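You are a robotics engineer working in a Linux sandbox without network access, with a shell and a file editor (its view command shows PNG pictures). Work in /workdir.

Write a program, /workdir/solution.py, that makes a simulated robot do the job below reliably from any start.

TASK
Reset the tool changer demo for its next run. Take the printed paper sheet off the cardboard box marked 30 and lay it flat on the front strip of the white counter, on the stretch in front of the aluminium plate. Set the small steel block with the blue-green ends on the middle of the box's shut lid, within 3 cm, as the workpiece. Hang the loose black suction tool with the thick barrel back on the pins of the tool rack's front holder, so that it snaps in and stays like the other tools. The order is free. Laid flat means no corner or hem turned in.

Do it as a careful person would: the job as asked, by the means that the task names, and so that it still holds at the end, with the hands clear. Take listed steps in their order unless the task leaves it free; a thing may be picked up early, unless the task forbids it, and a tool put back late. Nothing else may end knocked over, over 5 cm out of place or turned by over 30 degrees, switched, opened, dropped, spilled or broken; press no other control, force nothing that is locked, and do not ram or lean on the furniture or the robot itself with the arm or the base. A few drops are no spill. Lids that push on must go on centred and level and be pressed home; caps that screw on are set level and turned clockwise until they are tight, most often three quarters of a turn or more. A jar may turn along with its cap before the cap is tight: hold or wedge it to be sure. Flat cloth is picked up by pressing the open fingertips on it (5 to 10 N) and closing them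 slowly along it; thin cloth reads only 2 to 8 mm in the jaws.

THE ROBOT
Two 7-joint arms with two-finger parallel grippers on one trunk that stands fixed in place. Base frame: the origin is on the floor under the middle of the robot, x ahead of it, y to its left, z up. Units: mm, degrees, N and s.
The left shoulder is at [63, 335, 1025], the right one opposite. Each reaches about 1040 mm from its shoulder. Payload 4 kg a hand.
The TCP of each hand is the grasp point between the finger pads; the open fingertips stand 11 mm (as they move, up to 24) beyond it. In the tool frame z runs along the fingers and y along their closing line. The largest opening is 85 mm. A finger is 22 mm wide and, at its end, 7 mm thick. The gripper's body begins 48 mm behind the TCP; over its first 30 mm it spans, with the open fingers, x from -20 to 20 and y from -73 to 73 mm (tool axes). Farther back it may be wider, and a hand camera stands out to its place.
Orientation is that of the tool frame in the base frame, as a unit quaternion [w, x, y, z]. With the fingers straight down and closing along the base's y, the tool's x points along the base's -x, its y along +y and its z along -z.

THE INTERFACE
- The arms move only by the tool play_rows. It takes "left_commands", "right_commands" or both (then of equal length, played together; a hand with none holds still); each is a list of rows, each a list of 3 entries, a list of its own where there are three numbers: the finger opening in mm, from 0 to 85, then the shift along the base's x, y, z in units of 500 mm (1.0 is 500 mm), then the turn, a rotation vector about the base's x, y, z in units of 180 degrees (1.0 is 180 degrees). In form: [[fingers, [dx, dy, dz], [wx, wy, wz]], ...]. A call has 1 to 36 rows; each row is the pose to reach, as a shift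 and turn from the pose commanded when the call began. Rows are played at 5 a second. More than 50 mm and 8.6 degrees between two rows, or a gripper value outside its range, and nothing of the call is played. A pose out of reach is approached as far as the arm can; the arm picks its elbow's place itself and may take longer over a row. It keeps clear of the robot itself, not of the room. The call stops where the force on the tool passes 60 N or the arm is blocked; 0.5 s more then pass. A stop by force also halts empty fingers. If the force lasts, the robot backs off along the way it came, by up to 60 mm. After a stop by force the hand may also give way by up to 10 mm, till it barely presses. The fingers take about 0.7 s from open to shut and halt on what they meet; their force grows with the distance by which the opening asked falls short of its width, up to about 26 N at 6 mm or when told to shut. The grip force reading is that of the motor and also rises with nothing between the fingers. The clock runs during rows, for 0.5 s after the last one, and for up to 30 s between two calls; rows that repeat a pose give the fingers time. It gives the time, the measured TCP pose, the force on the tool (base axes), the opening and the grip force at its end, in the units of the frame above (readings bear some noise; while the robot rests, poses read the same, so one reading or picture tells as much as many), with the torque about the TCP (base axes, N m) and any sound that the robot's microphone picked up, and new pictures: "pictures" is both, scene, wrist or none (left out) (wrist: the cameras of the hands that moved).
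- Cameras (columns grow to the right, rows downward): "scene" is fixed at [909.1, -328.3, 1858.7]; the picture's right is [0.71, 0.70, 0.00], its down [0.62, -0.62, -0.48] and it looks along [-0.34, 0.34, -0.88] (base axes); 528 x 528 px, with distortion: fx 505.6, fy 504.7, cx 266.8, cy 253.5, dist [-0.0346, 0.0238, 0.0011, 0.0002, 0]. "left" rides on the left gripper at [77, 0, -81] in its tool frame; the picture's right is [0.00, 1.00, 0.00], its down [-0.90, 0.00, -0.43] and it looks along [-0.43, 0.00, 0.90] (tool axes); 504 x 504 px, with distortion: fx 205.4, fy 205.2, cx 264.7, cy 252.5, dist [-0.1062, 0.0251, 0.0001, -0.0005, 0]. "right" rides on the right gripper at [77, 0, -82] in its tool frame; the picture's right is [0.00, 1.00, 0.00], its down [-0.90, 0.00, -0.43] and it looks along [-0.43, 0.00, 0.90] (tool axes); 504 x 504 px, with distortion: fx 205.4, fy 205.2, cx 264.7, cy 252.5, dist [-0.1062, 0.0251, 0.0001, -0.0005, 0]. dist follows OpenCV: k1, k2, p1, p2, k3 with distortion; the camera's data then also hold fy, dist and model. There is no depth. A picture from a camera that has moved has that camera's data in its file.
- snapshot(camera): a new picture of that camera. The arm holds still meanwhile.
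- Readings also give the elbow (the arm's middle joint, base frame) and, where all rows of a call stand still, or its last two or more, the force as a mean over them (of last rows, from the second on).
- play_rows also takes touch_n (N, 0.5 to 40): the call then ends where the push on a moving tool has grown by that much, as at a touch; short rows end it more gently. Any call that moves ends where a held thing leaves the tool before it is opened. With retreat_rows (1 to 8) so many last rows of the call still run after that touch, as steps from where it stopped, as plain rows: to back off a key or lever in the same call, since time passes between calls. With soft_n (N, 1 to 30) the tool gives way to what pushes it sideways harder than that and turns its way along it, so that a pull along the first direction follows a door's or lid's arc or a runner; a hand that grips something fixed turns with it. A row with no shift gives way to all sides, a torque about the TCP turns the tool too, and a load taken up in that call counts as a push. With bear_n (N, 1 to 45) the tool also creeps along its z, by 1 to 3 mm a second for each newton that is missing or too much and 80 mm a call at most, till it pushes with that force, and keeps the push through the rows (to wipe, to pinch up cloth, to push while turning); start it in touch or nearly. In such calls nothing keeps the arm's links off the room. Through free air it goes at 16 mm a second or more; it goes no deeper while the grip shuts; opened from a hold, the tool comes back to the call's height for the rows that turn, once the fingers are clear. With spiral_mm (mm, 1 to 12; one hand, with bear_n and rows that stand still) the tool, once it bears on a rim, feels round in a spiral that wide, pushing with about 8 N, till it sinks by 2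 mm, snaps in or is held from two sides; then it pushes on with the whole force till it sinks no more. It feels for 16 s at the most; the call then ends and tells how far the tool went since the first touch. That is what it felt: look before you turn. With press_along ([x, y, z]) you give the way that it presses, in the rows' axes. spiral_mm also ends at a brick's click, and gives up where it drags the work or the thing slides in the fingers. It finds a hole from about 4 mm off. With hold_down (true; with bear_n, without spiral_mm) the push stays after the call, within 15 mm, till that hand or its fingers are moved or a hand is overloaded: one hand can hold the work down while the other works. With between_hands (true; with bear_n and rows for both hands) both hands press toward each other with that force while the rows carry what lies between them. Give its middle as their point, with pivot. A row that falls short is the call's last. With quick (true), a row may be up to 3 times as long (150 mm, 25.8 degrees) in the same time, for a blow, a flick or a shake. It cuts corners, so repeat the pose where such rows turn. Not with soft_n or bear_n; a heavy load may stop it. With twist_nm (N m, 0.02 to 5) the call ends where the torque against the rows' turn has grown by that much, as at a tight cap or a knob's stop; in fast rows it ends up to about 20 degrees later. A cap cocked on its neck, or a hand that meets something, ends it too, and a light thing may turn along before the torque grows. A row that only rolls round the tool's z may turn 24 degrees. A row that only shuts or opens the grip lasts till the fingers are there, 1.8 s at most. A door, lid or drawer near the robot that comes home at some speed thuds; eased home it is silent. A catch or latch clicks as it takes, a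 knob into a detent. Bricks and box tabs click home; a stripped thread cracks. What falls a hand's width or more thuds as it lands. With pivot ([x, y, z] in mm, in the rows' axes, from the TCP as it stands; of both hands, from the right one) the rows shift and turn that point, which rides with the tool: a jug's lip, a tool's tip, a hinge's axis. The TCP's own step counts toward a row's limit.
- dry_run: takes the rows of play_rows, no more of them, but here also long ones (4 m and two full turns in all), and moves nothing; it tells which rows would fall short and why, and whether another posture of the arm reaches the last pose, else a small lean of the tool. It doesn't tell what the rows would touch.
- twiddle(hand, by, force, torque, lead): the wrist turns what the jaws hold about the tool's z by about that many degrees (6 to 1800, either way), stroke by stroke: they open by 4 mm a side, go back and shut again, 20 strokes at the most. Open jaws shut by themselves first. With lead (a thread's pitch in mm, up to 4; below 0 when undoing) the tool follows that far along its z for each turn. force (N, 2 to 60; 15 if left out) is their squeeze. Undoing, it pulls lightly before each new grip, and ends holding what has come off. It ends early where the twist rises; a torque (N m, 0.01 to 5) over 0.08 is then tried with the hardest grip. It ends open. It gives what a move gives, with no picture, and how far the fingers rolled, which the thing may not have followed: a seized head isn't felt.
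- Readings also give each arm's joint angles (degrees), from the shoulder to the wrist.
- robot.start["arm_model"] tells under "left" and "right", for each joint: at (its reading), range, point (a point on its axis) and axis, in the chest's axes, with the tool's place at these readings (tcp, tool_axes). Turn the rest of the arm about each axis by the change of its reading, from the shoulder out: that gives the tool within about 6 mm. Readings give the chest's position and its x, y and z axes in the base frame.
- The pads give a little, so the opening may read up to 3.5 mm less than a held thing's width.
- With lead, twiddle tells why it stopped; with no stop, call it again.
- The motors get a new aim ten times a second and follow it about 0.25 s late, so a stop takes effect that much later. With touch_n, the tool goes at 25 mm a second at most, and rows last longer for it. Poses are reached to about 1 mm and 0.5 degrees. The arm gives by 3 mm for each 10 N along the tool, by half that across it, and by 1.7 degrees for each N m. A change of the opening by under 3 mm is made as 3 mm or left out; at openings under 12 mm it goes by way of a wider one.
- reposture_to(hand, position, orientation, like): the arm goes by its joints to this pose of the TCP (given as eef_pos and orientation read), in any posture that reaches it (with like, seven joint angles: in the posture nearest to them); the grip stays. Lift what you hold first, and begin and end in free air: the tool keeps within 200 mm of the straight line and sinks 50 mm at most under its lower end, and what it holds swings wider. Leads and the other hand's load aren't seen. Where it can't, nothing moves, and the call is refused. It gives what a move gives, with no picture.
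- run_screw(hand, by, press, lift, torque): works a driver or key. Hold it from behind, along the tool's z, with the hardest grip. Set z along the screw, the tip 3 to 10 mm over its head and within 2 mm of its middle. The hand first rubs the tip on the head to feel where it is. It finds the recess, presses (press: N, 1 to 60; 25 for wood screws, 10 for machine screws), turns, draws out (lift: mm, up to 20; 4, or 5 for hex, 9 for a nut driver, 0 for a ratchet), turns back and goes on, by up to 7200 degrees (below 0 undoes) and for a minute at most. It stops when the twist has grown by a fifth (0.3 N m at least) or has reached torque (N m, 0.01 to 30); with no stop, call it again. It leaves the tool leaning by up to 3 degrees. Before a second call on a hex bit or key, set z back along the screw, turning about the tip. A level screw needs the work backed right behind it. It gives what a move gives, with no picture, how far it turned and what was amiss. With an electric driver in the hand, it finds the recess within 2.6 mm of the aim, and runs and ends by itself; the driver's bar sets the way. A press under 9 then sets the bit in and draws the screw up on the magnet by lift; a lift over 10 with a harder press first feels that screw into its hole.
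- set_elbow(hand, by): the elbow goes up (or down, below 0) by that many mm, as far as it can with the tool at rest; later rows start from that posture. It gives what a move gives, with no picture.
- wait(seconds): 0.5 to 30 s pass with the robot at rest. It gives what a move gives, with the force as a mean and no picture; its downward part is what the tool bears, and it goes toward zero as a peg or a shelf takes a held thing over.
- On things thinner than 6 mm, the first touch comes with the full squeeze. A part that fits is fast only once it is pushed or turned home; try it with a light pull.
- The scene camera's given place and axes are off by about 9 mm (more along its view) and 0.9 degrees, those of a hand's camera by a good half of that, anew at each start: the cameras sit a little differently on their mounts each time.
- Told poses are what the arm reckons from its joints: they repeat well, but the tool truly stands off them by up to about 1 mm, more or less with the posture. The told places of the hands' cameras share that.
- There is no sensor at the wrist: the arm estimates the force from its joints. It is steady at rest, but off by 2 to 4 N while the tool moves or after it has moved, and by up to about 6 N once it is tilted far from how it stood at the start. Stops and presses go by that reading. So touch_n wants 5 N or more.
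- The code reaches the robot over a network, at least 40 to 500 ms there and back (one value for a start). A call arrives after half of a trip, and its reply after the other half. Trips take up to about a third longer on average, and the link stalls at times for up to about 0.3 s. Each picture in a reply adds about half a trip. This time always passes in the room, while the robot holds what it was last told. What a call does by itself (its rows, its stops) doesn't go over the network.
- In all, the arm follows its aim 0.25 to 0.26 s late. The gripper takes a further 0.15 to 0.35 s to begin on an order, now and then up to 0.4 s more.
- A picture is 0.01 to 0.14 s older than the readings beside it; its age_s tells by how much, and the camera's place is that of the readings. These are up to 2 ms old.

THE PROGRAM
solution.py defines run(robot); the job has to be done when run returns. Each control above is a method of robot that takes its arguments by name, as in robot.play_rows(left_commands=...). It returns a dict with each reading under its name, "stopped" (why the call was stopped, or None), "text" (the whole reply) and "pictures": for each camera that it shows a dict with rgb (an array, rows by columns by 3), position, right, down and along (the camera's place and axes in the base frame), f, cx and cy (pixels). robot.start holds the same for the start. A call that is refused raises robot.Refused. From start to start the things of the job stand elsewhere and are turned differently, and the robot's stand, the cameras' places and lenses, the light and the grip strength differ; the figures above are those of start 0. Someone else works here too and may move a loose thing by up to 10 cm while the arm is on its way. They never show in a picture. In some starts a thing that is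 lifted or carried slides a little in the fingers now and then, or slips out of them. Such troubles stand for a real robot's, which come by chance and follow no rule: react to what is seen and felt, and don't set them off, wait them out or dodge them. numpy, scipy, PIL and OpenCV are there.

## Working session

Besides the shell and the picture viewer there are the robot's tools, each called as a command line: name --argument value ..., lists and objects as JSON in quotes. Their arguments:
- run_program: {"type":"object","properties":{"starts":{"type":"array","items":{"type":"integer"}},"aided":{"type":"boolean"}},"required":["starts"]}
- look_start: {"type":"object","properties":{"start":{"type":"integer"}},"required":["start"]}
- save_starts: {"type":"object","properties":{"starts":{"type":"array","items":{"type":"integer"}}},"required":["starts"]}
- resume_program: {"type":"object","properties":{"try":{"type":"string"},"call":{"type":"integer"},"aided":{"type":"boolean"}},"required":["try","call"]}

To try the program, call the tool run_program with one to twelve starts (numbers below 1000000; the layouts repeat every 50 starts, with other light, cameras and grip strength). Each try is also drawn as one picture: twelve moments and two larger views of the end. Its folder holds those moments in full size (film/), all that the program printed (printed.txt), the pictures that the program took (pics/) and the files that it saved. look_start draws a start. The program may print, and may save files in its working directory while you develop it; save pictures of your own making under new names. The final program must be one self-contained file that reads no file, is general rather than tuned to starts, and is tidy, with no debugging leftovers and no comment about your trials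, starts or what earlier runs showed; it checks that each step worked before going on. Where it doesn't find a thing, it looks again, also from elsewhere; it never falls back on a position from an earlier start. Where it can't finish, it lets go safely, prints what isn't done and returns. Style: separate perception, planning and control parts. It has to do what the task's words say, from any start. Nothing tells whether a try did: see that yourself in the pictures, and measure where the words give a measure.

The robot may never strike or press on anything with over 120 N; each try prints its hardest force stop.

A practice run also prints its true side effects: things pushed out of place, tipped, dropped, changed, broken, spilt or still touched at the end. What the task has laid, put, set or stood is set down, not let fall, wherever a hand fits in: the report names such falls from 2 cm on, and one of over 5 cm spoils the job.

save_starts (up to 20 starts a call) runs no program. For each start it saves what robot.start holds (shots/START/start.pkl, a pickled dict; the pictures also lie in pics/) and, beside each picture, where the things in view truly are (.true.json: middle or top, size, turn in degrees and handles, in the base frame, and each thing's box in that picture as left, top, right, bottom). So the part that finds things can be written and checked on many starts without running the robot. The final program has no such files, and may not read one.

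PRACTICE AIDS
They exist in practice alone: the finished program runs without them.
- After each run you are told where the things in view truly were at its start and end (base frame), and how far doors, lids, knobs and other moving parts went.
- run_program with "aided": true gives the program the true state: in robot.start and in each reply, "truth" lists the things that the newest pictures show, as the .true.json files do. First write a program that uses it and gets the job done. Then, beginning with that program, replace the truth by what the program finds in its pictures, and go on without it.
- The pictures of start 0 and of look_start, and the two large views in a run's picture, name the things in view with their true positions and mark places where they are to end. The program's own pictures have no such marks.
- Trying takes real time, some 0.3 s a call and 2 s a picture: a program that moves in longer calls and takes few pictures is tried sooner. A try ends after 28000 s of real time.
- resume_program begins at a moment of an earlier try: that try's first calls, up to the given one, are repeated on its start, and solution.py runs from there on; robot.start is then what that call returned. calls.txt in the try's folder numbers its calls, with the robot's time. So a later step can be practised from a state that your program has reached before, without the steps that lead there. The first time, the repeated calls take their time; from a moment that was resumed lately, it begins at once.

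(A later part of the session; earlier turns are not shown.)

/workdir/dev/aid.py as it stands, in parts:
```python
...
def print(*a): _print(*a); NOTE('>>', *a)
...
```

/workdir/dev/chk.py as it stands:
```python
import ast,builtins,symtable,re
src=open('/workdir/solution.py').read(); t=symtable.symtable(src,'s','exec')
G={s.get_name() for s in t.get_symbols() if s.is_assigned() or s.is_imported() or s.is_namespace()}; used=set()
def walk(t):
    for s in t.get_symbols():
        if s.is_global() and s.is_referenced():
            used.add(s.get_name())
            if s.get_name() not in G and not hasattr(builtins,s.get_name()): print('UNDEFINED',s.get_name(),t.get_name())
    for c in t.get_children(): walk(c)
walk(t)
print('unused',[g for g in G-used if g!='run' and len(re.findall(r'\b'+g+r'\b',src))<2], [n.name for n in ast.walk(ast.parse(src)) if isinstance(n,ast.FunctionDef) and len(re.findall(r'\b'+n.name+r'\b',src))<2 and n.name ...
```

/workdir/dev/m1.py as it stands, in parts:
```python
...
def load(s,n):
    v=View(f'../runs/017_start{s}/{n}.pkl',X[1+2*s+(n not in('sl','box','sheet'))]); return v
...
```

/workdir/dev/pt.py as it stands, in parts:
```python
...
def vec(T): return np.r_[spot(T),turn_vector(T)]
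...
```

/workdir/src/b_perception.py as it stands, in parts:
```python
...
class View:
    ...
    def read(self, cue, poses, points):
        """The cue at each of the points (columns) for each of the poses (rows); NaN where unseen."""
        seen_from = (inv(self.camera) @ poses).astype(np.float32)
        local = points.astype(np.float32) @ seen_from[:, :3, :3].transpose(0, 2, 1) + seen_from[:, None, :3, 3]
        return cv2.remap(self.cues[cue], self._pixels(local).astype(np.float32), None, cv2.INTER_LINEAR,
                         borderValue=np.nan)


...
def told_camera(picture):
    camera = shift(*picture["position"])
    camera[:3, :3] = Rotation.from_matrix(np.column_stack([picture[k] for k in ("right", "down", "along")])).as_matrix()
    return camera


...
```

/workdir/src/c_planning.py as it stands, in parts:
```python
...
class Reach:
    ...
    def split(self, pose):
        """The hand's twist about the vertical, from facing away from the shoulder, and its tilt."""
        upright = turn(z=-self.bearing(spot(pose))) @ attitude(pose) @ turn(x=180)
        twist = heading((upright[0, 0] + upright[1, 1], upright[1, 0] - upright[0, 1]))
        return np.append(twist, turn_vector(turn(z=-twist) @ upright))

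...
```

```bash
cd /workdir; cat src/b_perception.py
```

```text
# ======================================================================================
# Perception
# ======================================================================================
# A thing's look is a list of contrasts: pairs of points on it, of which the first shows more
# of a cue (dark, teal, ...) than the second. Its pose is the one that bears out most of them.

Contrast = namedtuple("Contrast", "cue more less weight")
Look = namedtuple("Look", "contrasts height cue anchor size threshold")


def contrast(cue, points, offsets, weight=1.0):
    """Each of the points against its neighbours at each of the offsets."""
    points = np.reshape(points, (-1, 3))
    more = np.concatenate([points for _ in offsets])
    return Contrast(cue, more, np.concatenate([points + offset for offset in offsets]), weight)


def border(cue, points, outward, gaps, weight=1.0):
    """An edge through the points, across which the cue falls in the outward direction."""
    steps = [np.multiply(outward, gap) for gap in gaps]
    return Contrast(cue, np.concatenate([points - step for step in steps]),
                    np.concatenate([points + step for step in steps]), weight)


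def both_ways(*offsets):
    return [np.multiply(offset, sign) for offset in offsets for sign in (1, -1)]


def outline(cue, xs, ys, z, gaps, weight=1.0, count=4):
    """The four edges of a level rectangle."""
    along_x, along_y = (np.linspace(*span, count + 2)[1:-1] for span in (xs, ys))
    points = np.concatenate([lattice(x, along_y, z) for x in xs] + [lattice(along_x, y, z) for y in ys])
    return border(cue, points, np.repeat(both_ways((-1, 0, 0), (0, -1, 0)), count, axis=0), gaps, weight)


def circle(radius, y, angles):
    """Points round the tool's axis, at angles from its z."""
    angles = np.radians(angles)
    return np.column_stack([radius * np.sin(angles), np.full(len(angles), y), radius * np.cos(angles)])


def moved(pose, contrasts):
    return [c._replace(more=placed(pose, c.more), less=placed(pose, c.less)) for c in contrasts]


def sheet_look():
    return Look([
        outline("dark", (-22.5, 1), (29.5, 45.5), 0, (1.5, 4)),
        contrast("green", lattice((-18, -11, -4), (34, 41), 0), [(0, -42, 0)], 0.5),
        contrast("dark", lattice((-16, 2.5, 20.5), (-22.5, -17.5), 0), both_ways((7, 0, 0)) + [(0, 9, 0)]),
        contrast("dark", lattice(42.5, np.linspace(-21, 71, 12), 0), both_ways((6, 0, 0))),
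        contrast("dark", lattice((-19, -13, -0.5, 5, 17.5, 23), (-34, -46, -58), 0), [(0, 38, 0)], 0.3),
    ], COUNTER_HEIGHT, "green", (-11, 37.5, 0), 8, 0.48)


def box_look():
    """The dark green lid."""
    across, along = np.linspace(-0.9, 0.9, 8) * BOX_HALF[:, None]
    half = [border("pine", lattice(BOX_HALF[0], along, 0), (1, 0, 0), (2, 6, 14)),
            border("pine", lattice(across, BOX_HALF[1], 0), (0, 1, 0), (2, 6, 14))]
    return Look(half + moved(turn(z=180), half), LID_HEIGHT, "pine", (0, 0, 0), 30, 0.4)


def block_look():
    end = lattice(21, (-10, -3, 3, 10), 17.5)
    one_end = [
        contrast("teal", end, [(-12, 0, 0), (22, 0, -12)]),
        contrast("teal", end, [np.sign(end) * (0, 22, 0)], 0.5),
        outline("teal", (17.5, 24.3), (-15, 15), 18, (2, 3.3), 0.5),
        Contrast("bare", lattice((-24, -8, 8, 24), 44, 5), end, 0.5),
        Contrast("bare", lattice(46, (-30, -10, 10, 30), 5), end, 0.5),
    ]
    return Look(one_end + moved(turn(z=180), one_end), COUNTER_HEIGHT, "teal", (21, 0, 15), 6, 0.55)


def block_on_lid_look():
    """On the dark green lid the block shows as a gap in the green, with two blue ends."""
    across = (-15, -5, 5, 15)
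    ends, sides = lattice((-21, 21), (-10, -3, 3, 10), 17.5), lattice(across, (-23.5, 23.5), 19)
    return Look([
        Contrast("pine", lattice((-38, 38), across, 14), lattice((-12, 12), across, 19), 1),
        border("pine", sides, np.sign(sides) * (0, -1, 0), (3, 8, 14)),
        contrast("blue", ends, [np.sign(ends) * (14, 0, 0), np.sign(ends) * (4, 22, 0)]),
        contrast("teal", ends, [np.sign(ends) * (-12, 0, 0)]),
    ], LID_HEIGHT, "blue", (0, 0, 19), 14, 0.45)


def tool_look():
    flank = lattice(24, (-64, -56, -48, -40, -6, -1, 4), 0)
    return Look([
        border("black", flank, (1, 0, 0), (4, 9, 16)),
        border("black", flank * (-1, 1, 1), (-1, 0, 0), (4, 9, 16)),
        border("black", lattice((-19, -12, 12, 19), END_FACE, 0), (0, 1, 0), (3, 8, 14)),
        border("black", lattice((-14, -8, 8, 14), -76, 0), (0, -1, 0), (8, 16)),
        contrast("light", circle(23.3, -12.8, np.linspace(-45, 45, 7)), both_ways((0, 6, 0), (0, 12, 0)), 1.5),
    ], COUNTER_HEIGHT + TOOL_RADIUS, "black", (0, -40, 0), 20, 0.5)


def rack_look():
    """The touch probe on the second holder: its black head, black stem and red tip."""
    around = placed(inv(SEAT_TILT), [(np.cos(a), np.sin(a), 0) for a in np.radians(range(60, 301, 30))])
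    probe = [
        contrast("red", PROBE_TIP, both_ways((9, 0, 0), (0, 6, -6))),
        border("black", (75, -2, 0) + 27 * around, around, (12, 20)),
        contrast("black", lattice(75, (-44, -39, -34), (-4, 0, 4)), both_ways((0, 0, 16)) + [(0, -18, 0)]),
    ]
    return Look(moved(SEAT_TILT, probe), SEAT_HEIGHT, "red", placed(SEAT_TILT, PROBE_TIP), 3, 0.56)


def holder_contrasts():
    """The empty front holder from close by: pins and screws, with the probe's tip for the heading."""
    pins = lattice((-13, 13), 0, np.linspace(-19, -9, 6))
    screws = [(-20.3, 3.7, -44.8), (20.3, 3.7, -44.8), (-30, -2.3, -32.8), (-30, -2.3, -58.8)]
    return moved(SEAT_TILT, [
        border("dark", pins + (1.9, 0, 0), (1, 0, 0), (0.7, 1.6), 0.6),
        border("dark", pins - (1.9, 0, 0), (-1, 0, 0), (0.7, 1.6), 0.6),
        border("dark", lattice((-14, -12, 12, 14), 0, -6.8), (0, 0, 1), (1, 3), 0.4),
        contrast("dark", screws[:2], both_ways((2.2, 0, 0), (0, 0, 2.6), (6, 0, 0))),
        contrast("dark", screws[2:], both_ways((2, 0, 0), (0, 0, 5)), 0.5),
        contrast("red", PROBE_TIP, both_ways((4, 0, 0), (0, 3, -3)), 0.5),
    ])


def head_contrasts(gaps):
    """The round parts of the tool's head, seen from the side of z."""
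    angles = np.arange(0, 360, 15)
    crown = np.linspace(-60, 60, 9)
    return [
        border("black", circle(22.1, END_FACE, angles), circle(1, 0, angles), gaps, 3),
        contrast("light", circle(22.7, END_FACE - 0.4, crown), [(0, 0, -4), (0, -4, 0)], 0.5),
        contrast("light", circle(23.3, -12.8, crown), both_ways((0, 5, 0)), 0.5),
    ]


def end_face_contrasts():
    """The gold contacts, studs and socket, which tell how the tool is rolled."""
    contacts = lattice((-4.95, -1.65, 1.65, 4.95), END_FACE, (11.3, 14.3, 17.3))
    studs = circle(10, END_FACE, (-160, -103, -51, 51, 103, 160))
    return [
        contrast("gold", contacts, [placed(turn(y=angle), contacts) - contacts for angle in (-60, 60)]),
        contrast("glint", contacts, both_ways((1.65, 0, 0), (0, 0, 1.5))),
        contrast("glint", studs, both_ways((1.6, 0, 0), (0, 0, 1.6)), 0.5),
        *moved(turn(x=-90), [outline("black", (-6.2, 6.2), (-6.2, 6.2), END_FACE, (0.8,), 0.7)]),
    ]


def gripper_edges(eye):
    """Points on the fully open gripper's outline, and the way off it across the line of sight."""
    edges = np.array([
        [10.2, -47.6, 8.6, 10.2, -43.0, 8.5], [3.1, -42.6, 10.5, -8.3, -42.6, 10.3],
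        [-10.7, -42.6, 3.1, -10.7, -42.6, -22.9], [17.0, -29.5, -49.4, 17.0, -21.0, -59.3],
        [17.1, -28.1, -69.4, 17.1, -37.3, -58.6], [12.1, -71.5, -60.9, 12.1, -73.4, -45.9],
        [10.45, -13.2, -48.85, 10.45, -8.3, -48.85], [7.1, -56.1, -24.6, 7.1, -56.0, -9.4],
        [-11.8, -61.6, -44.6, -11.8, -58.5, -68.3],
    ]).reshape(-1, 2, 3)
    edges = np.concatenate([edges, edges[:, ::-1] * (1, -1, 1)])
    points = np.concatenate([np.linspace(first, last, 8) for first, last in edges])
    outward = np.cross(np.repeat(edges[:, 1] - edges[:, 0], 8, axis=0), points - eye)
    return points, outward * (norm(points - eye, axis=1) / norm(outward, axis=1))[:, None]


LOOKS = {"sheet": sheet_look(), "sheet on lid": sheet_look()._replace(height=LID_HEIGHT), "box": box_look(),
         "block": block_look(), "block on lid": block_on_lid_look(), "tool": tool_look(), "rack": rack_look()}


class View:
    """A hand camera's picture, reduced to cues that can be read at points in space."""

    def __init__(self, picture, camera, hand=None, opening=FULLY_OPEN):
        self.picture = picture
        self.camera = camera
        rgb = cv2.GaussianBlur(picture["rgb"].astype(np.float32), (0, 0), 0.6)
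        bright = rgb.sum(axis=2)
        red, green, blue = np.moveaxis(rgb / np.median(rgb[bright >= np.percentile(bright, 80)], axis=0), 2, 0)
        grey = (red + green + blue) / 3
        self.cues = {
            "light": 2.5 * grey,
            "glint": 2 * np.log(grey + 0.1),
            "dark": -3 * np.log(grey + 0.3),
            "black": -np.log(np.minimum(grey, 1) + 0.1),
            "bare": 1.5 * np.clip(5 * (grey - 0.55), 0, 1) * np.clip(3 - 20 * np.abs(red - blue), 0, 1),
            "teal": 6 * np.maximum(np.minimum(green, blue) - red, 0) / (grey + 0.2),
            "green": 10 * (green - 0.6 * red - 0.4 * blue) / (grey + 0.2),
            "pine": 10 * np.maximum(green - np.maximum(red, blue), 0) / (grey + 0.2),
            "blue": 6 * (blue - green) / (grey + 0.2),
            "red": 3 * np.maximum(red - np.maximum(green, blue), 0) / (grey + 0.2),
            "gold": 4 * (red - blue) / (grey + 0.2),
        }
        if hand is not None:
            hidden = self._behind_gripper(inv(hand) @ camera, opening)
            for cue in self.cues.values():
                cue[hidden] = np.nan

    def _behind_gripper(self, mount, opening):
        rows, columns = self.picture["rgb"].shape[:2]
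        reach, side = finger_reach(opening), opening / 2
        half = [(0, 0, -35), (-11, side - 4, -28), (-11, side - 2, reach), (13, side - 2, reach),
                (13, side + 14, reach), (16, side + 30, reach - 36), (16, side + 38, -70)]
        corners = self._pixels(placed(inv(mount), np.concatenate([np.multiply(half, (1, -1, 1))[::-1], half])))
        below = [(columns, corners[-1, 1]), (columns, rows), (0, rows), (0, corners[0, 1])]
        polygon = np.concatenate([corners, below]).astype(np.int32)
        return cv2.fillPoly(np.zeros((rows, columns), np.uint8), [polygon], 1) > 0

    def _pixels(self, points):
        """Pixels of points that are given in the camera's frame."""
        lens = self.picture
        k1, k2, p1, p2, k3 = map(float, lens["dist"])
        depth = np.maximum(points[..., 2], 1)
        x, y = np.clip(points[..., 0] / depth, -3, 3), np.clip(points[..., 1] / depth, -3, 3)
        r = x * x + y * y
        scale = 1 + r * (k1 + r * (k2 + r * k3)) + 2 * (p1 * y + p2 * x)
        return np.stack([lens["f"] * (x * scale + p2 * r) + lens["cx"] - 0.5,
                         lens["fy"] * (y * scale + p1 * r) + lens["cy"] - 0.5], axis=-1)

    def read(self, cue, poses, points):
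        """The cue at each of the points (columns) for each of the poses (rows); NaN where unseen."""
        seen_from = (inv(self.camera) @ poses).astype(np.float32)
        local = points.astype(np.float32) @ seen_from[:, :3, :3].transpose(0, 2, 1) + seen_from[:, None, :3, 3]
        return cv2.remap(self.cues[cue], self._pixels(local).astype(np.float32), None, cv2.INTER_LINEAR,
                         borderValue=np.nan)


def mean_of_seen(readings):
    return np.nansum(readings, axis=0) / np.maximum(np.isfinite(readings).sum(axis=0), 1)


def score(views, contrasts, poses):
    """How well the views bear out all the contrasts at each of the poses, from 0 to 1."""
    poses = np.reshape(poses, (-1, 4, 4))
    total = 0
    for cue, more, less, weight in contrasts:
        readings = np.array([view.read(cue, poses, np.concatenate([more, less])) for view in views])
        found = mean_of_seen(np.tanh(np.subtract(*np.split(readings, 2, axis=2)))).mean(axis=1)
        total += weight * np.log((found + np.hypot(found, 0.1)) / 2)
    return np.exp(total / sum(c.weight for c in contrasts))


def refine(views, contrasts, pose, spread, rounds=12, samples=150):
    """The best pose near the given one, and its score, by the cross-entropy method.

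    spread is the doubt in the pose's own x, y, z and about these axes; zero keeps one fixed.
    """
    random = np.random.default_rng(0)
    mean, root = np.zeros(6), np.diag(np.array(spread, float))
    for _ in range(rounds):
        steps = mean + random.standard_normal((samples, len(root))) @ root
        changes = np.tile(np.eye(4), (samples, 1, 1))
        changes[:, :3, :3] = Rotation.from_rotvec(steps[:, 3:], degrees=True).as_matrix()
        changes[:, :3, 3] = steps[:, :3]
        best = steps[np.argsort(-score(views, contrasts, pose @ changes))[:samples // 10]]
        root, mean = (best - mean) / np.sqrt(len(best)), best.mean(axis=0)
    pose = pose @ shift(*mean[:3]) @ turn(*mean[3:])
    return pose, score(views, contrasts, pose)[0]


def best_of(fits):
    return max(fits, key=lambda fit: fit[1])


def find(views, look):
    """The pose of a thing that stands level anywhere within reach, or None."""
    cell = 3
    xs, ys = np.arange(280, 1060, cell), np.arange(-700, 600, cell)
    anchor = np.array(look.anchor)
    lines = np.array([shift(x=x, z=look.height + anchor[2]) for x in xs])
    plan = mean_of_seen([view.read(look.cue, lines, lattice(0, ys, 0)) for view in views])
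    blobs = cv2.GaussianBlur(plan, (0, 0), look.size / cell) - cv2.GaussianBlur(plan, (0, 0), 2 * look.size / cell)
    peaks = np.argwhere(blobs == cv2.dilate(blobs, np.ones((7, 7))))
    peaks = peaks[np.argsort(-blobs[tuple(peaks.T)])[:60]]
    jitter = np.random.default_rng(0).normal(0, look.size / 3, (360, 2))
    turns = np.array([shift(*offset) @ turn(z=angle) @ shift(*-anchor) for angle, offset in enumerate(jitter)])
    guesses = []
    for row, column in peaks:
        poses = lines[row] @ shift(y=ys[column]) @ turns
        guesses.append(best_of(zip(poses, score(views, look.contrasts, poses))))
    guesses.sort(key=lambda guess: -guess[1])
    spread = (look.size / 2, look.size / 2, 0, 0, 0, 5)
    pose, quality = best_of(refine(views, look.contrasts, guess, spread) for guess, _ in guesses[:6])
    LOG(quality)  #DEV
    return pose if quality > look.threshold else None


def still_there(view, name, pose):
    """Whether a close view shows the thing where it is thought to be."""
    level = pose @ turn(y=-roll_of(pose))
    seen, quality = refine([view], LOOKS[name].contrasts, level, (2, 2, 0, 0, 0, 2))
    NOTE('there', name, quality, *apart(seen, level))  #DEV
    return quality > 0.4 and agree(seen, level, 5, 8)


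def find_box_under(view, sheet):
    """The box's pose from the strip of lid that shows behind the sheet, or None where none shows."""
    side = lattice(BOX_HALF[0] - np.array([4, 8, 12, 16]), BOX_HALF[1], 0)
    contrasts = [LOOKS["box"].contrasts[0], border("pine", side, (0, 1, 0), (2, 6, 14)),
                 border("pine", side * (1, -1, 1), (0, -1, 0), (2, 6, 14))]
    seeds = np.array([shift(*spot(sheet)) @ turn(z=angle) @ shift(x, y)
                      for angle, x, y in lattice(range(-30, 31, 5), range(0, 70, 5), range(-70, 71, 7))])
    pose, quality = refine([view], contrasts, seeds[score([view], contrasts, seeds).argmax()], (3, 3, 0, 0, 0, 2))
    LOG(quality)  #DEV
    return pose if quality > 0.4 else None


def find_holder(views, rough):
    """The rack's exact pose from close views of its front holder, or None."""
    tip = shift(*LOOKS["rack"].anchor)
    seeds = np.array([rough @ tip @ turn(z=angle) @ inv(tip) @ shift(x, y)
                      for angle, x, y in lattice(range(-24, 25), (-4, -2, 0, 2, 4), (-2, 0, 2))])
    contrasts = holder_contrasts()
    spread = (1.5, 1.5, 1.5 if len(views) > 1 else 0, 0, 0, 1)
    seeds = seeds[np.argsort(-score(views, contrasts, seeds))[:4]]
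    pose, quality = best_of(refine(views, contrasts, seed, spread) for seed in seeds)
    LOG(quality)  #DEV
    return pose if quality > 0.25 else None


def find_head(view, rough):
    """The tool's exact pose, roll included, from a close view of its end face, or None."""
    eye = placed(inv(rough), spot(view.camera))
    facing = rough @ turn(y=heading(eye[[2, 0]]))
    wide, narrow, face = head_contrasts((1, 2, 4)), head_contrasts((0.7, 1.4)), end_face_contrasts()
    fits = []
    for doubt in (2, 5, 9):
        pose, _ = refine([view], wide, facing, np.multiply(doubt, (1, 1, 1, 1.5, 0, 1)), samples=600)
        pose, _ = refine([view], narrow, pose, (1, 1, 1, 2, 0, 2))
        rolls = np.array([turn(y=angle) for angle in range(0, 360, 2)])
        roll = rolls[score([view], face, pose @ rolls).argmax()]
        fits.append(refine([view], moved(inv(roll), narrow) + face, pose @ roll, (0.5, 0.5, 0.5, 1, 4, 1), 20, 300))
    pose, quality = best_of(fits)
    LOG(quality)  #DEV
    return pose if quality > 0.35 else None


def find_counter_edge(view):
    """The counter's front edge, where the white top gives way to the floor in a view from above it, or None."""
    lines = [lattice(0, np.linspace(low, low + 120, 15), 0) for low in (-180, -60, 60)]
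    contrasts = [border("bare", line, (-1, 0, 0), (3, 10, 30, 60)) for line in lines]
    eye_x, eye_y, _ = spot(view.camera)
    poses = np.array([shift(x, eye_y, COUNTER_HEIGHT) @ turn(z=angle)
                      for x, angle in product(np.arange(250, eye_x, 5), range(-15, 16, 3))])
    pose, quality = refine([view], contrasts, poses[score([view], contrasts, poses).argmax()], (4, 0, 0, 0, 0, 2))
    NOTE('edge', quality, VEC(pose))  #DEV
    return pose if quality > 0.45 else None


def told_camera(picture):
    camera = shift(*picture["position"])
    camera[:3, :3] = Rotation.from_matrix(np.column_stack([picture[k] for k in ("right", "down", "along")])).as_matrix()
    return camera


def true_mount(pictures, told_mount):
    """Where a camera truly sits on its hand, from where it sees the fully open gripper."""
    views = [View(picture, told_mount) for picture in pictures]
    eye, focal = spot(told_mount), pictures[0]["f"]
    span = np.arange(-16, 17, 2)
    poses = np.array([shift(*offset) for offset in lattice(span, span, span)])
    silhouette = [border("black", *gripper_edges(eye), (2.5 / focal, 6 / focal))]
    rough, _ = refine(views, silhouette, poses[score(views, silhouette, poses).argmax()], (1, 1, 1, 0, 0, 0))

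    def outline_at(fit):
        gripper = rough @ shift(*fit[:3]) @ turn(*fit[3:6])
        points, outward = gripper_edges(placed(inv(gripper), eye))
        return placed(gripper, points), placed(attitude(gripper), outward) / focal

    def misfit(fit, edges, weights):
        """Pixels between outline and edges; the last unknown is how far blur fattens the gripper."""
        points, outward = outline_at(fit)
        across = np.sum((edges - points) * outward, axis=1) / np.sum(outward * outward, axis=1)
        return np.append(weights * (across - fit[6]), 0.5 * fit[3:])

    fit = np.zeros(7)
    for reach in (4, 2.5, 2):
        points, outward = outline_at(fit)
        scans = points[:, None] + np.arange(-reach, reach, 0.1)[:, None] * outward[:, None]
        light = mean_of_seen([view.read("light", np.eye(4)[None], np.concatenate(scans)) for view in views])
        slopes = gaussian_filter1d(light.reshape(len(points), -1), 4, order=1, mode="nearest")
        edges = scans[np.arange(len(points)), slopes.argmax(axis=1)]
        weights = np.clip(40 * slopes.max(axis=1) - 0.3, 0, 1)
        fit = least_squares(misfit, fit, loss="cauchy", f_scale=0.25, args=(edges, weights)).x
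    LOG(fit[6])  #DEV
    return inv(rough @ shift(*fit[:3]) @ turn(*fit[3:6])) @ told_mount
```

```bash
cd /workdir; cat dev/aid.py dev/build.sh dev/lg.sh dev/sm.py; dev/lg.sh 026_start14 | cut -c1-170 | head -150
```

```text
# ---- development aids
import pickle as _pk, time as _tm
np.set_printoptions(precision=1, suppress=True, linewidth=200)
_S = dict(n=0, q=0, truth={}, calls=0)
_log = open('log.txt', 'w'); _jl = open('joints.txt', 'w')
def VEC(T): return np.r_[spot(T), turn_vector(T)]
def LOG(q): _S['q'] = q; _S.setdefault('qs', []).append(round(float(q), 2))
def NOTE(*a):
    if isinstance(a[0], Transfer): a = ('transfer', a[0].cost, a[0].side, VEC(a[0].grasp @ turn(x=180)), VEC(a[0].goal))
    _log.write('[%d] ' % _S['calls'] + ' '.join('%.2f' % x if isinstance(x, (float, np.floating)) else str(x) for x in a) + '\n'); _log.flush()
_print = print
def print(*a): _print(*a); NOTE('>>', *a)
def TRUE(name):
    t = _S['truth'].get({'sheet': 'printed paper sheet', 'box': 'box top', 'block': 'small sample block', 'tool': 'suction tool', 'rack': 'front tool holder'}[name])
    return t and (t.get('centre') or t.get('top'), t.get('yaw'), t.get('tilt'))
def CHECK(name, pose):
    qs, _S['qs'] = _S.get('qs'), []
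    if pose is None: return NOTE('see', name, None, 'pic', _S['n'] - 1, qs)
    c = placed(pose, {'tool': (0, -35, 0), 'block': (0, 0, 9), 'rack': placed(SEAT_TILT, (0, 4, -36))}.get(name, (0, 0, 0))); t = TRUE(name)
    NOTE('see', name, 'pic', _S['n'] - 1, qs, c, 'yaw', heading(pose[:3, 1]) - 90, *(('roll', roll_of(pose), 'pitch', np.degrees(np.arcsin(pose[2, 1]))) if name == 'tool' else ()), *(('err', c - t[0], t[1:]) if t else ()))
_view_of = Arm.view_of
def _v(self, picture, masked=True):
    v = _view_of(self, picture, masked)
    _pk.dump(dict(picture=picture, camera=v.camera, hand=v.camera @ inv(self.mount) if masked else None, opening=self.width, truth=_S['truth']), open('v%02d.pkl' % _S['n'], 'wb')); _S['n'] += 1
    return v
Arm.view_of = _v
class _Robot:
    def __init__(s, r): s.r = r; s.start = r.start; s.Refused = r.Refused
    def __getattr__(s, k):
        def f(**a):
            _S['calls'] += 1; o = getattr(s.r, k)(**a)
            if o.get('truth'): _S['truth'] = {t['name']: t for t in o['truth']}
            _S.setdefault('all', {}).update(_S['truth'])
            x = [l for l in o['text'].split('\n') if not l.startswith(('left_', 'right_', 'chest', 'truth', 'clock')) and any(w in l for w in ('heard', 'stop', 'short', 'out of reach', 'left the', 'slid', 'slip'))]
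            if x: NOTE(k, ' | '.join(x)[:260])
            F = max([norm(o[h + '_contact_force']) for h in ('left', 'right') if h + '_contact_force' in o] + [0])
            if F > 14: NOTE('force', F)
            if k in ('play_rows', 'reposture_to'):
                h = a.get('hand') or ('left' if 'left_commands' in a else 'right')
                _jl.write('[%d] %s %s %s %s w %s\n' % (_S['calls'], h, np.array(o[h + '_eef_pos']).round(), np.array(o[h + '_joint angles']).round(), np.array(o[h + '_elbow']).round(), o[h + '_grip_width'])); _jl.flush()
            return o
        return f
_run = run
def run(robot):
    _run(_Robot(robot)); NOTE('cpu', _tm.process_time()); A = _S['all']
    if 'suction tool' in A and 'box top' in A:
        H = np.array(A['front tool holder']['centre']); P, B, T = A['printed paper sheet'], A['small sample block'], A['suction tool']
        NOTE('final', P['centre'] - H + (268, -140, 178), P['top_z'], P['lies_open'], np.subtract(B['centre'], A['box top']['top']), B['tilt'], T['centre'] - H, T['tilt'])
#!/bin/bash
# build.sh [dev] [extra files]
cd /workdir
if [ "$1" = dev ]; then shift; cat src/*.py dev/aid.py "$@" > solution.py; else cat src/*.py | grep -v '#DEV' > solution.py; fi
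python3 -m py_compile solution.py && wc -l solution.py
python3 dev/chk.py
#!/bin/bash
# lg.sh run [from] [to]
awk -v a=${2:-0} -v b=${3:-9999} '{n=substr($1,2)+0} n>=a&&n<=b {if($2=="dry_run"){c++; if(c>2) next} else c=0; print}' /workdir/runs/$1/log.txt | sed 's/(1 is at the shoulder)//; s/; the commanded pose is now the measured one//; s/(None, None)//; s/  */ /g; s/hand would fall short: row [0-9, ]*//' | cut -c1-170
import sys,re,glob
for f in sorted(glob.glob(f'/workdir/runs/{sys.argv[1]}*/log.txt')):
    o=[]
    for l in open(f):
        n,l=l.strip().split(' ',1); l=re.sub(' +',' ',l); w=l.split()
        if w[0]=='edge': o.append('edge %s %s'%(w[1],re.search(r'\[ ?([\d.]+)',l).group(1)))
        elif w[0] in('overhang','pinch'): o.append(w[0][:2]+w[1][:-1])
        elif w[0]=='transfer': o.append('T'+w[2][0]+w[1][:-3])
        elif w[0]=='grip': o.append('g'+w[1][:-1])
        elif w[0]=='down': o.append('dn'+w[1][:-3])
        elif w[0]=='feel' and float(w[4])<11.5: o.append('feel(%s)'%' '.join(x[:-1] for x in w[1:]))
        elif w[0]=='push': last=w[1]
        elif w[0]=='seated': o.append('push'+last+l[6:])
        elif w[0]=='hung': o.append(l)
        elif w[0]=='final': o.append('\n     '+l)
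        elif 'heard' in l: o.append(n+l.split('heard:')[1][:12])
        elif w[0]=='force' and float(w[1])>26: o.append(n+'F'+w[1])
        elif w[0]=='>>' and w[1]!='Done:': o.append(n+'<'+' '.join(w[2:]).replace('stopped in ','').replace('; the commanded pose is now the measured one','')[:70]+'>')
    print(f.split('/')[-2],' '.join(o))
[10] see rack pic 3 [1.28, -0.18, 0.3] [ 773.1 -88.9 1028. ] yaw -3.40 err [ 0.1 1.1 -0. ] (87.0, 45)
[10] see tool pic 3 [0.46] [ 670.3 -265.4 874. ] yaw -183.07 roll -0.00 pitch 0.00 err [0.3 0.6 0. ] (-90.0, 1)
[10] see block pic 3 [0.53] [623.2 39.9 859. ] yaw -187.65 err [-0.8 -1.1 0. ] (168.0, 0)
[10] see sheet None pic 3 [0.27]
[10] see box None pic 3 [0.27]
[15] see rack pic 4 [0.72] [ 762.9 -99.3 1028. ] yaw 4.70 err [-10.1 -9.3 -0. ] (87.0, 45)
[18] see rack pic 5 [0.72] [ 773.1 -88.9 1028. ] yaw -3.31 err [ 0.1 1.1 -0. ] (87.0, 45)
[21] see rack pic 6 [0.79] [ 773.3 -88.9 1027.5] yaw -3.29 err [ 0.3 1.1 -0.5] (87.0, 45)
[24] see rack pic 7 [0.73] [ 773.2 -88.9 1027.3] yaw -3.27 err [ 0.2 1.1 -0.7] (87.0, 45)
[27] edge 0.91 [369.4 -35.7 850. 0. 0. 0. ]
[32] see block pic 9 [0.84] [628.8 32.8 859. ] yaw -192.48 err [ 4.8 -8.2 0. ] (168.0, 0)
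[35] see block pic 10 [0.87] [623.4 34.1 859. ] yaw -12.79 err [-0.6 -6.9 0. ] (168.0, 0)
[36] transfer 120.91 left [ 0. 0. 24.5 -0. 0. 0. ] [ 506.5 -139.2 850. 0. 0. -46.9]
[39] there block 0.84 1.77 0.90
[40] in 0.45 0.14
[41] grip 46.40
[43] play_rows stopped in row 8 (left hand): the held thing left the tool
[43] >> Setback: stopped in row 8 (left hand): the held thing left the tool.
[48] see block pic 12 [0.75] [585.2 -42.4 859. ] yaw -25.14 err [ 3.2 -12.4 0. ] (155.0, 0)
[53] see block pic 13 [0.84] [581.6 -31. 859. ] yaw -205.06 err [-0.4 -1. 0. ] (155.0, 0)
[54] dry_run left (row 8: the arm would meet the other arm; short by 52.0 mm and 9.0 degrees; no clear posture reaches the last pose from here; it does with the tool turn
[55] transfer 113.17 right [ 0. 0. 24.5 -0. 0. 0. ] [ 506.5 -139.2 850. 0. 0. -46.9]
[58] there block 0.91 1.36 0.39
[59] in 0.47 0.28
[60] grip 46.40
[71] down -3.00
[90] see sheet pic 17 [0.3, 0.24, 0.58, 0.51] [749.3 88.3 918. ] yaw -1.69 err [ 4.3 -6.7 0. ] 
[90] see box None pic 17 [0.12]
[90] overhang -2.00
[93] there sheet on lid 0.41 5.23 0.74
[93] >> Setback: the sheet is no longer where it was.
[96] see sheet pic 19 [0.5] [748.5 88.7 918. ] yaw -1.58 err [ 3.5 -6.3 0. ] 
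[96] see box None pic 19 [0.11]
[96] overhang -2.00
[99] there sheet on lid 0.49 4.55 1.53
[110] see sheet pic 21 [0.49] [715.8 89.4 918. ] yaw -1.49 err [ 6.8 -8.6 0. ] 
[110] see box pic 21 [0.56] [755.8 90.5 918. ] yaw 1.53 err [10.8 -4.5 0. ] (-90.0, None)
[110] overhang 37.92
[119] pinch 1.70
[133] see sheet pic 22 [0.24, 0.6] [506. 57.9 850. ] yaw -0.53 err [-10. -1.1 -1. ] 
[136] see box pic 23 [0.54] [744.5 88. 918. ] yaw -0.21 err [-0.5 -7. 0. ] (-90.0, None)
[136] see block None pic 23 [0.31]
[141] see block pic 24 [0.87] [ 506.1 -140. 859. ] yaw -227.45 err [-0.9 -0. 0. ] (-47.0, 0)
[142] transfer 7.50 left [ 2.8 -0. 26.7 23.5 -0. 178.5] [ 744.5 88. 918. -0. -0. -180. ]
[147] there block 0.81 4.96 0.46
[148] in 1.07 0.09
[149] grip 46.70
[151] play_rows stopped in row 8 (left hand): the held thing left the tool
[151] >> Setback: stopped in row 8 (left hand): the held thing left the tool.
[153] play_rows stopped in row 3 (left hand): the held thing left the tool
[153] >> Setback: stopped in row 3 (left hand): the held thing left the tool.
[156] see box pic 26 [0.56] [744.9 88.3 918. ] yaw 0.27 err [-0.1 -6.7 0. ] (-90.0, None)
[156] see block None pic 26 [0.29]
[163] see block pic 27 [0.89] [547.4 -80.8 859. ] yaw -211.09 err [-0.6 -0.8 0. ] (-32.0, 0)
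[164] dry_run left (row 6: the arm would meet the other arm; short by 13.0 mm and 0.0 degrees; another posture of the arm reaches the last pose)
[165] dry_run left (row 6: the arm would meet the other arm; short by 13.0 mm and 0.0 degrees; another posture of the arm reaches the last pose)
[167] transfer 12.50 left [ 4.6 -0. 27.2 39. -0. 175.7] [ 744.9 88.3 918. -0. -0. -180. ]
[172] there block 0.79 4.75 1.94
[173] in 0.32 0.14
[174] grip 46.70
[176] play_rows stopped in row 9 (left hand): the held thing left the tool
[176] >> Setback: stopped in row 9 (left hand): the held thing left the tool.
[178] play_rows stopped in row 3 (left hand): the held thing left the tool
[178] >> Setback: stopped in row 3 (left hand): the held thing left the tool.
[181] see box pic 29 [0.55] [744.9 88. 918. ] yaw 0.25 err [-0.1 -7. 0. ] (-90.0, None)
[181] see block None pic 29 [0.29]
[184] see block pic 30 [0.79] [592.3 -11.1 859. ] yaw -17.45 err [-0.7 -7.1 0. ] (-18.0, 0)
[185] transfer 7.50 left [ -2.8 0. 26.7 -0. -15. -0. ] [744.9 88. 918. 0. 0. 0. ]
[188] there block 0.87 2.53 0.57
[189] in 0.79 0.22
[190] grip 46.70
[201] down -3.00
[212] see box pic 32 [0.54] [745.4 87.9 918. ] yaw -179.64 err [ 0.4 -7.1 0. ] (-90.0, None)
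[212] see block pic 32 [0.8] [745.6 79.9 927. ] yaw -180.67 err [ 1.6 -8.1 0. ] (0.0, 0)
[219] see tool pic 33 [0.83] [ 670.7 -264.1 874. ] yaw -183.10 roll -0.00 pitch 0.00 err [0.7 1.9 0. ] (-90.0, 1)
[222] see tool pic 34 [0.62] [ 670. -265.5 875.5] yaw -180.03 roll -0.22 pitch -1.31 err [-0. 0.5 1.5] (-90.0, 1)
[223] transfer -9.66 right [ -1.4 -52. 8.2 -7.7 -7.7 89.8] [ 499.9 -214.8 874. -0.9 9.8 10.9]
[226] there tool 0.78 3.26 0.54
[227] in 1.42 0.66
[228] grip 47.30
[236] down 3.00
[247] see tool pic 36 [0.83] [ 505.1 -248.4 874. ] yaw 11.48 roll -0.00 pitch 0.00 err [ 0.1 -1.4 0. ] (101.0, 11)
[250] see tool pic 37 [0.63] [ 505.7 -247.2 875. ] yaw 11.42 roll 11.81 pitch -1.04 err [ 0.7 -0.2 1. ] (101.0, 11)
[253] there tool 0.62 2.36 2.34
[254] in 0.83 0.56
[255] grip 46.70
[257] see tool pic 39 [0.57] [ 504.7 -247.8 889.5] yaw 11.02 roll 12.55 pitch -0.56 err [-0.3 -0.8 1.5] (101.0, 11)
[257] in hand [ 0.3 -0.7 0.4 0.6 0.5 -0.7]
[259] see tool pic 40 [0.51] [ 768.3 -170. 1052.2] yaw -4.12 roll 0.37 pitch 45.87 err [-0.7 -1. 0.2] (87.0, 46)
[259] in hand [ 0.4 -0.3 0.2 0.9 -0.2 -0.9]
[259] ready [ 0. -0.8 21.5 0.9 -0.2 -0.6]
[261] see tool pic 41 [0.51] [ 769. -154.6 1038.9] yaw -3.64 roll 0.23 pitch 45.12 err [-1. -0.6 0.9] (88.0, 45)
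[261] in hand [ 0.2 -0.4 0.5 0.9 -0.4 -1. ]
[261] ready [-0.4 0.6 0.8 0.1 -0. -0.3]
[263] see tool pic 42 [0.51] [ 769.4 -154.8 1037.5] yaw -3.11 roll -0.00 pitch 44.65 err [-0.6 -0.8 0.5] (88.0, 45)
[263] in hand [ 0.4 -0.7 0.4 0.8 -0.6 -0.9]
[263] ready [-0.1 -0.4 -0.3 -0.3 0.1 0.1]
[264] feel 0 -0.66 -0.26 9.48
[265] push 0 2.56
[266] play_rows heard: snap
[266] force 19.13
[266] push 12 1.08
[268] see tool pic 43 [0.52] [ 770.1 -143.2 1026.6] yaw -2.53 roll 0.35 pitch 44.59 err [-0.9 -1.2 0.6] (88.0, 45)
[268] in hand [ 0.2 -0.5 0.7 0.4 0.9 -0.7]
[268] seated [-0.4 0. 1.7 -0.4 0.9 0.5]
[278] see tool pic 44 [0.61] [ 768.4 -141.1 1027.1] yaw -3.82 roll 1.46 pitch 45.80 err [-2.6 0.9 1.1] (88.0, 45)
[278] hung [-1.7 1.8 1.4 0.8 1.1 -0.4]
[283] see sheet pic 45 [0.22, 0.57] [512.6 84.6 850. ] yaw 1.56 err [-6.4 4.6 -1. ] 
[286] see box pic 46 [0.49] [744.6 83. 918. ] yaw -178.92 err [ -0.4 -12. 0. ] (-90.0, None)
[286] see block pic 46 [0.77] [745.6 79.6 927. ] yaw -181.96 err [ 1.6 -8.4 0. ] (0.0, 0)
[293] see tool pic 47 [0.59] [ 768.5 -141.2 1027.2] yaw -3.73 roll 1.09 pitch 45.58 err [-2.5 0.8 1.2] (88.0, 45)
[293] hung [-1.6 1.8 1.4 0.6 0.8 -0.3]
[295] >> Done: the sheet is laid flat on the counter's front strip
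[295] >> Done: the block is set on the middle of the box's lid
[295] >> Done: the suction tool is snapped onto the rack's front holder
[295] cpu 25.32
[295] final [14. 30. 1.] 858.00 1.00 [-1. -7. 9.] 0 [ -2. -52. -2.] 45
```

```bash
cd /workdir; ls runs/026_start14 runs/026_start14/film | head -90; cat dev/vv.py dev/pt.py; python3 dev/vv.py 026_start14 400 3 0 1 22 29 30 45
```

```text
runs/026_start14:
calls.txt
film
film.png
joints.txt
log.txt
pics
printed.txt
solution.py
v00.pkl
v01.pkl
v02.pkl
v03.pkl
v04.pkl
v05.pkl
v06.pkl
v07.pkl
v08.pkl
v09.pkl
v10.pkl
v11.pkl
v12.pkl
v13.pkl
v14.pkl
v15.pkl
v16.pkl
v17.pkl
v18.pkl
v19.pkl
v20.pkl
v21.pkl
v22.pkl
v23.pkl
v24.pkl
v25.pkl
v26.pkl
v27.pkl
v28.pkl
v29.pkl
v30.pkl
v31.pkl
v32.pkl
v33.pkl
v34.pkl
v35.pkl
v36.pkl
v37.pkl
v38.pkl
v39.pkl
v40.pkl
v41.pkl
v42.pkl
v43.pkl
v44.pkl
v45.pkl
v46.pkl
v47.pkl

runs/026_start14/film:
00_0s.png
01_34s.png
02_59s.png
03_79s.png
04_108s.png
05_136s.png
06_174s.png
07_222s.png
08_287s.png
09_337s.png
10_438s.png
11_523s.png
import sys,pickle,numpy as np,cv2
run=sys.argv[1]; ims=[]
size=int(sys.argv[2]); cols=int(sys.argv[3])
for n in sys.argv[4:]:
    d=pickle.load(open(f'/workdir/runs/{run}/v{int(n):02d}.pkl','rb'))
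    im=cv2.resize(np.ascontiguousarray(d['picture']['rgb'][...,::-1]),(size,size),interpolation=cv2.INTER_AREA)
    cv2.putText(im,n,(4,16),0,.55,(0,0,255),2); ims.append(im)
while len(ims)%cols: ims.append(np.zeros_like(ims[0]))
cv2.imwrite('/workdir/pics/a.png',np.vstack([np.hstack(ims[i:i+cols]) for i in range(0,len(ims),cols)]))
import pickle,time,glob
Q=[]
def LOG(*a): Q.append(a[0])
exec(open('/workdir/src/a_geometry.py').read()+open('/workdir/src/b_perception.py').read())
np.set_printoptions(precision=2,suppress=True,linewidth=170)
SS=[11,12,16,23,34,37,39,43,48,6]
def vec(T): return np.r_[spot(T),turn_vector(T)]
def handpose(p,R):
    T=shift(*p); T[:3,:3]=R; return T
def start(s): return pickle.load(open(f'/workdir/shots/{s}/start.pkl','rb'))
def pic(s,n):
    if n in('left','right'):
        d=start(s); q=d[n+'_orientation']; return dict(d['pictures'][n],tcp=d[n+'_eef_pos'],R=Rotation.from_quat(q[1:]+q[:1]).as_matrix(),width=85)
    return pickle.load(open(f'/workdir/runs/017_start{s}/{n}.pkl','rb'))
def mount(s,side):
    p=pic(s,side); return inv(handpose(p['tcp'],p['R']))@told_camera(p)
def sideof(n): return 'left' if n in('left','sl','box','sheet') else 'right'
def view(s,n):
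    p=pic(s,n); return View(p,told_camera(p)@CAL[s,sideof(n)],handpose(p['tcp'],p['R']),p['width'])
def truth(s,name):
    for n in ('sr','sl','tool','block'):
        for t in pic(s,n)['truth']:
            if t['name']==name: return t
def tpose(s,k):
    H=np.array(truth(s,'front tool holder')['centre'])
    if k=='rack': return shift(*H)@turn(z=-3)@shift(*placed(SEAT_TILT,(0,-4,36)))
    if k=='box': return shift(*H+[-27,185.3,-110])
    if k=='sheet': return shift(*H+[-27.7,185.3,-110])
    if k=='tool': return shift(*H+[-103,-176,-154])@turn(z=180)@shift(y=35)
    t=truth(s,'small sample block'); return shift(*t['centre'][:2],850)@turn(z=t['yaw'])
def draw(v,contrasts,pose,size=400,pad=15):
    P=[v._pixels(placed(inv(v.camera)@pose,np.concatenate([getattr(c,k) for c in contrasts]))) for k in('more','less')]
    lo=np.concatenate(P).min(0)-pad; n=(np.concatenate(P).max(0)+pad-lo).max(); k=size/n
    im=cv2.warpAffine(np.ascontiguousarray(v.picture['rgb'][...,::-1]),np.array([[k,0,-lo[0]*k],[0,k,-lo[1]*k]]),(size,size),flags=cv2.INTER_CUBIC)
    for p,c in zip(P,((0,0,255),(0,255,0))):
        for q in p: cv2.circle(im,tuple(((q-lo)*k*16).astype(int).tolist()),14,c,-1,cv2.LINE_AA,4)
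    return im
def sheet(ims,cols,out='/workdir/pics/a.png'):
    ims=list(ims)
    while len(ims)%cols: ims.append(np.zeros_like(ims[0]))
    cv2.imwrite(out,np.vstack([np.hstack(ims[i:i+cols]) for i in range(0,len(ims),cols)]))
try: CAL=pickle.load(open('/workdir/dev/cal.pkl','rb'))
except Exception: CAL={}
NOM=shift(77.1,0,-81.7); NOM[:3,:3]=np.column_stack([[0,1,0],[-.90215,0,-.43142],[-.43142,0,.90215]])
def meanmount(s,side):
    return np.mean([inv(handpose(p['tcp'],p['R']))@told_camera(p) for p in [pic(s,n) for n in ('right sr rack pin0 pin1 pin2 pin3 tool face block' if side=='right' else 'left sl box sheet').split()]],0)
def rv(run,n):
    d=pickle.load(open(glob.glob(f'/workdir/runs/{run}'+('' if run[-1]=='/' else '*/')+f'v{n:02d}.pkl')[0],'rb')); v=View(d['picture'],d['camera'],d['hand'],d['opening']); v.truth=d['truth']; return v
def plan(v,pose,hx,hy,k=3):
    xs=np.arange(hx,-hx,-1/k); ys=np.arange(hy,-hy,-1/k); X,Y=np.meshgrid(xs,ys,indexing='ij')
    P=v._pixels(placed(inv(v.camera)@pose,np.stack([X,Y,0*X],-1).reshape(-1,3))).reshape(*X.shape,2).astype(np.float32)
    return cv2.remap(np.ascontiguousarray(v.picture['rgb'][...,::-1]),P,None,cv2.INTER_CUBIC)
import re,os
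def seen(name,pat='02*'):
    for f in sorted(glob.glob(f'/workdir/runs/{pat}/log.txt')):
        for l in open(f):
            m=re.match(r'\[\d+\] see %s (None )?pic (\d+)'%name,l)
            if m and int(m.group(2))>3: yield f.split('/')[-2]+'/',int(m.group(2)),l
def NOTE(*a): pass
```

View /workdir/pics/a.png

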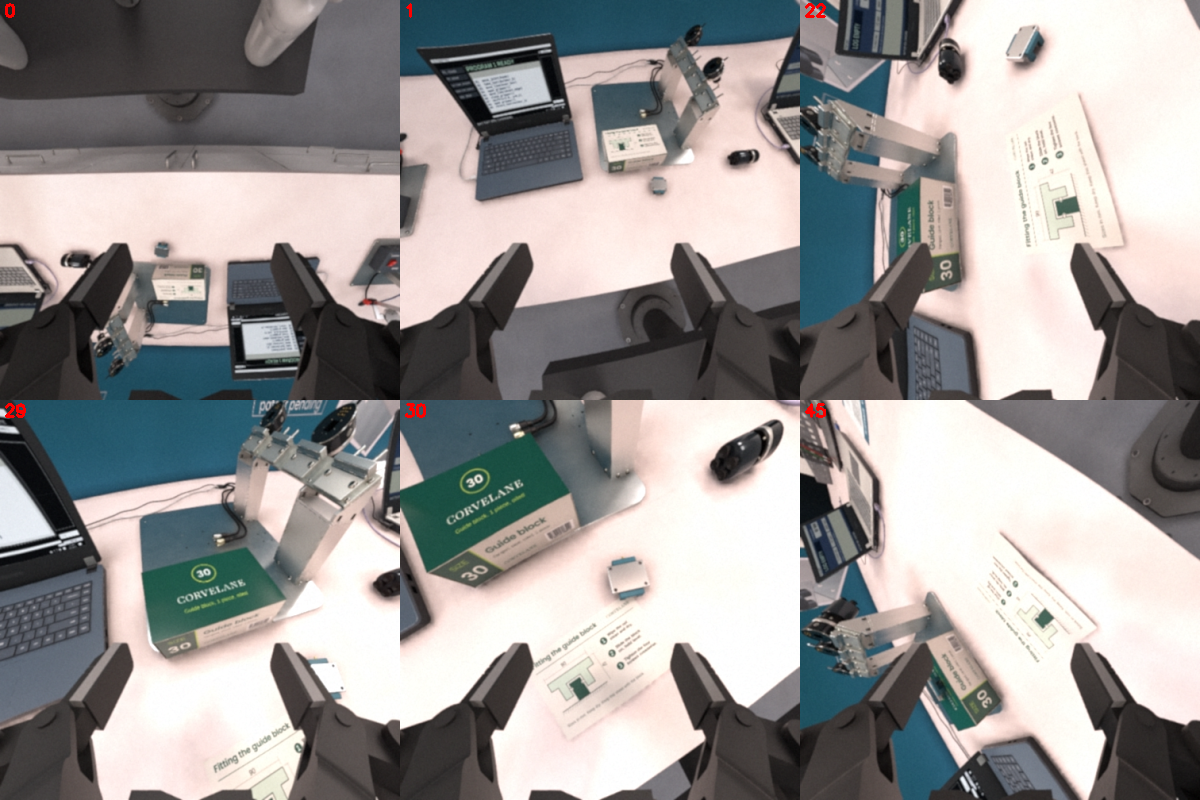

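```bash
cd /workdir; cat > dev/t9.py <<'E'
exec(open('/workdir/dev/pt.py').read())
import sys
# error of each view with calibrated vs told camera
for run in sorted(glob.glob('/workdir/runs/02[4-6]*/')):
    r=run.split('/')[-2]+'/'
    out=[]
    for n in (0,2):
        try: d=pickle.load(open(run+f'v{n:02d}.pkl','rb'))
        except Exception: continue
        out.append(vec(inv(told_camera(d['picture']))@d['camera']))
    e=[re.search(r'err \[([^\]]*)\]',l).group(1) for l in open(run+'log.txt') if 'see box pic' in l and 'err' in l]
    print(r,*out,e[-2:])
E
python3 dev/t9.py
```

```text
024_start1/ [ 2.41  1.21  6.56 -0.37  0.5  -0.29] [-6.13  2.99 -1.4  -0.22 -0.55 -0.03] ['0.4 0.1 0. ', '-0.2 -0.1  0. ']
024_start18/ [-4.33  0.88  7.61  0.17 -0.09  0.1 ] [-0.62  1.16  0.54 -0.5   0.33  0.29] [' 0.5 -0.1  0. ', '-0.4 -0.   0. ']
024_start21/ [-2.17 -0.13  6.06 -0.33 -0.49  0.24] [  2.     1.65 -11.13  -0.23   0.4    0.24] ['-0.3  1.   0. ', '-0.1  0.8  0. ']
024_start27/ [-2.17  0.82 -8.59 -0.1   0.08 -0.09] [-3.35  3.3  -5.98 -0.14 -0.63  0.21] ['0.1 0.  0. ', '0.2 0.5 0. ']
024_start6/ [ 0.6  -3.26  2.88  0.19  0.17  0.36] [ 2.54 -3.    4.51  0.02  0.03 -0.58] [' 1.  -0.3  0. ', '1. 0. 0.']
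024_start9/ [-1.68  2.68  4.57  0.11  0.12 -0.13] [-5.39 -0.58  8.22  0.37 -0.26  0.01] ['0.2 0.7 0. ', '-0.2  0.9  0. ']
025_start0/ []
025_start1/ []
025_start21/ []
025_start27/ []
026_start13/ [-5.17  4.09  0.44  0.19  0.19  0.18] [ 2.31  1.94 -6.35 -0.25  0.42 -0.29] ['-0. -0.  0.', '0.  0.3 0. ']
026_start14/ [10.21 -3.61  7.59  0.19  0.43  0.19] [-7.92 -1.64 -2.08 -0.82  0.35  0.82] [' 0.4 -7.1  0. ', ' -0.4 -12.    0. ']
026_start20/ [2.11 2.85 3.   0.05 0.18 0.41] [ 3.68 -2.08  1.24  0.16 -0.17  0.62] ['0.7 0.8 0. ', '0.7 0.6 0. ']
026_start28/ [ 1.06  7.54  3.01  0.05 -0.68  0.22] [-6.57 -0.19 -5.49 -0.41  0.09 -0.12] ['-1.3  0.2  0. ', '-0.6 -0.2  0. ']
026_start34/ [ 2.68 -1.04  0.02 -0.02  0.05 -0.46] [-0.42  2.26 -9.76  0.4  -0.12  0.26] ['-1.3  0.6  0. ', '-1.2  0.5  0. ']
026_start48/ [ -6.59   6.62 -11.44  -1.05   0.08  -0.2 ] [-0.42 -5.17 -3.69 -0.15  0.41  0.23] ['-0.6  0.4  0. ', '0.1 0.3 0. ']
026_start59/ [ 2.28 -1.54 -0.51  0.58 -0.26  0.39] [ 5.22  0.82 -6.   -0.24  0.23 -0.1 ] ['0.  0.3 0. ', '0.1 0.1 0. ']
026_start9/ [-1.68  2.68  4.57  0.11  0.12 -0.13] [-5.25 -0.6   8.22  0.37 -0.33  0.01] ['1.1 0.5 0. ', '1.9 0.4 0. ']
```

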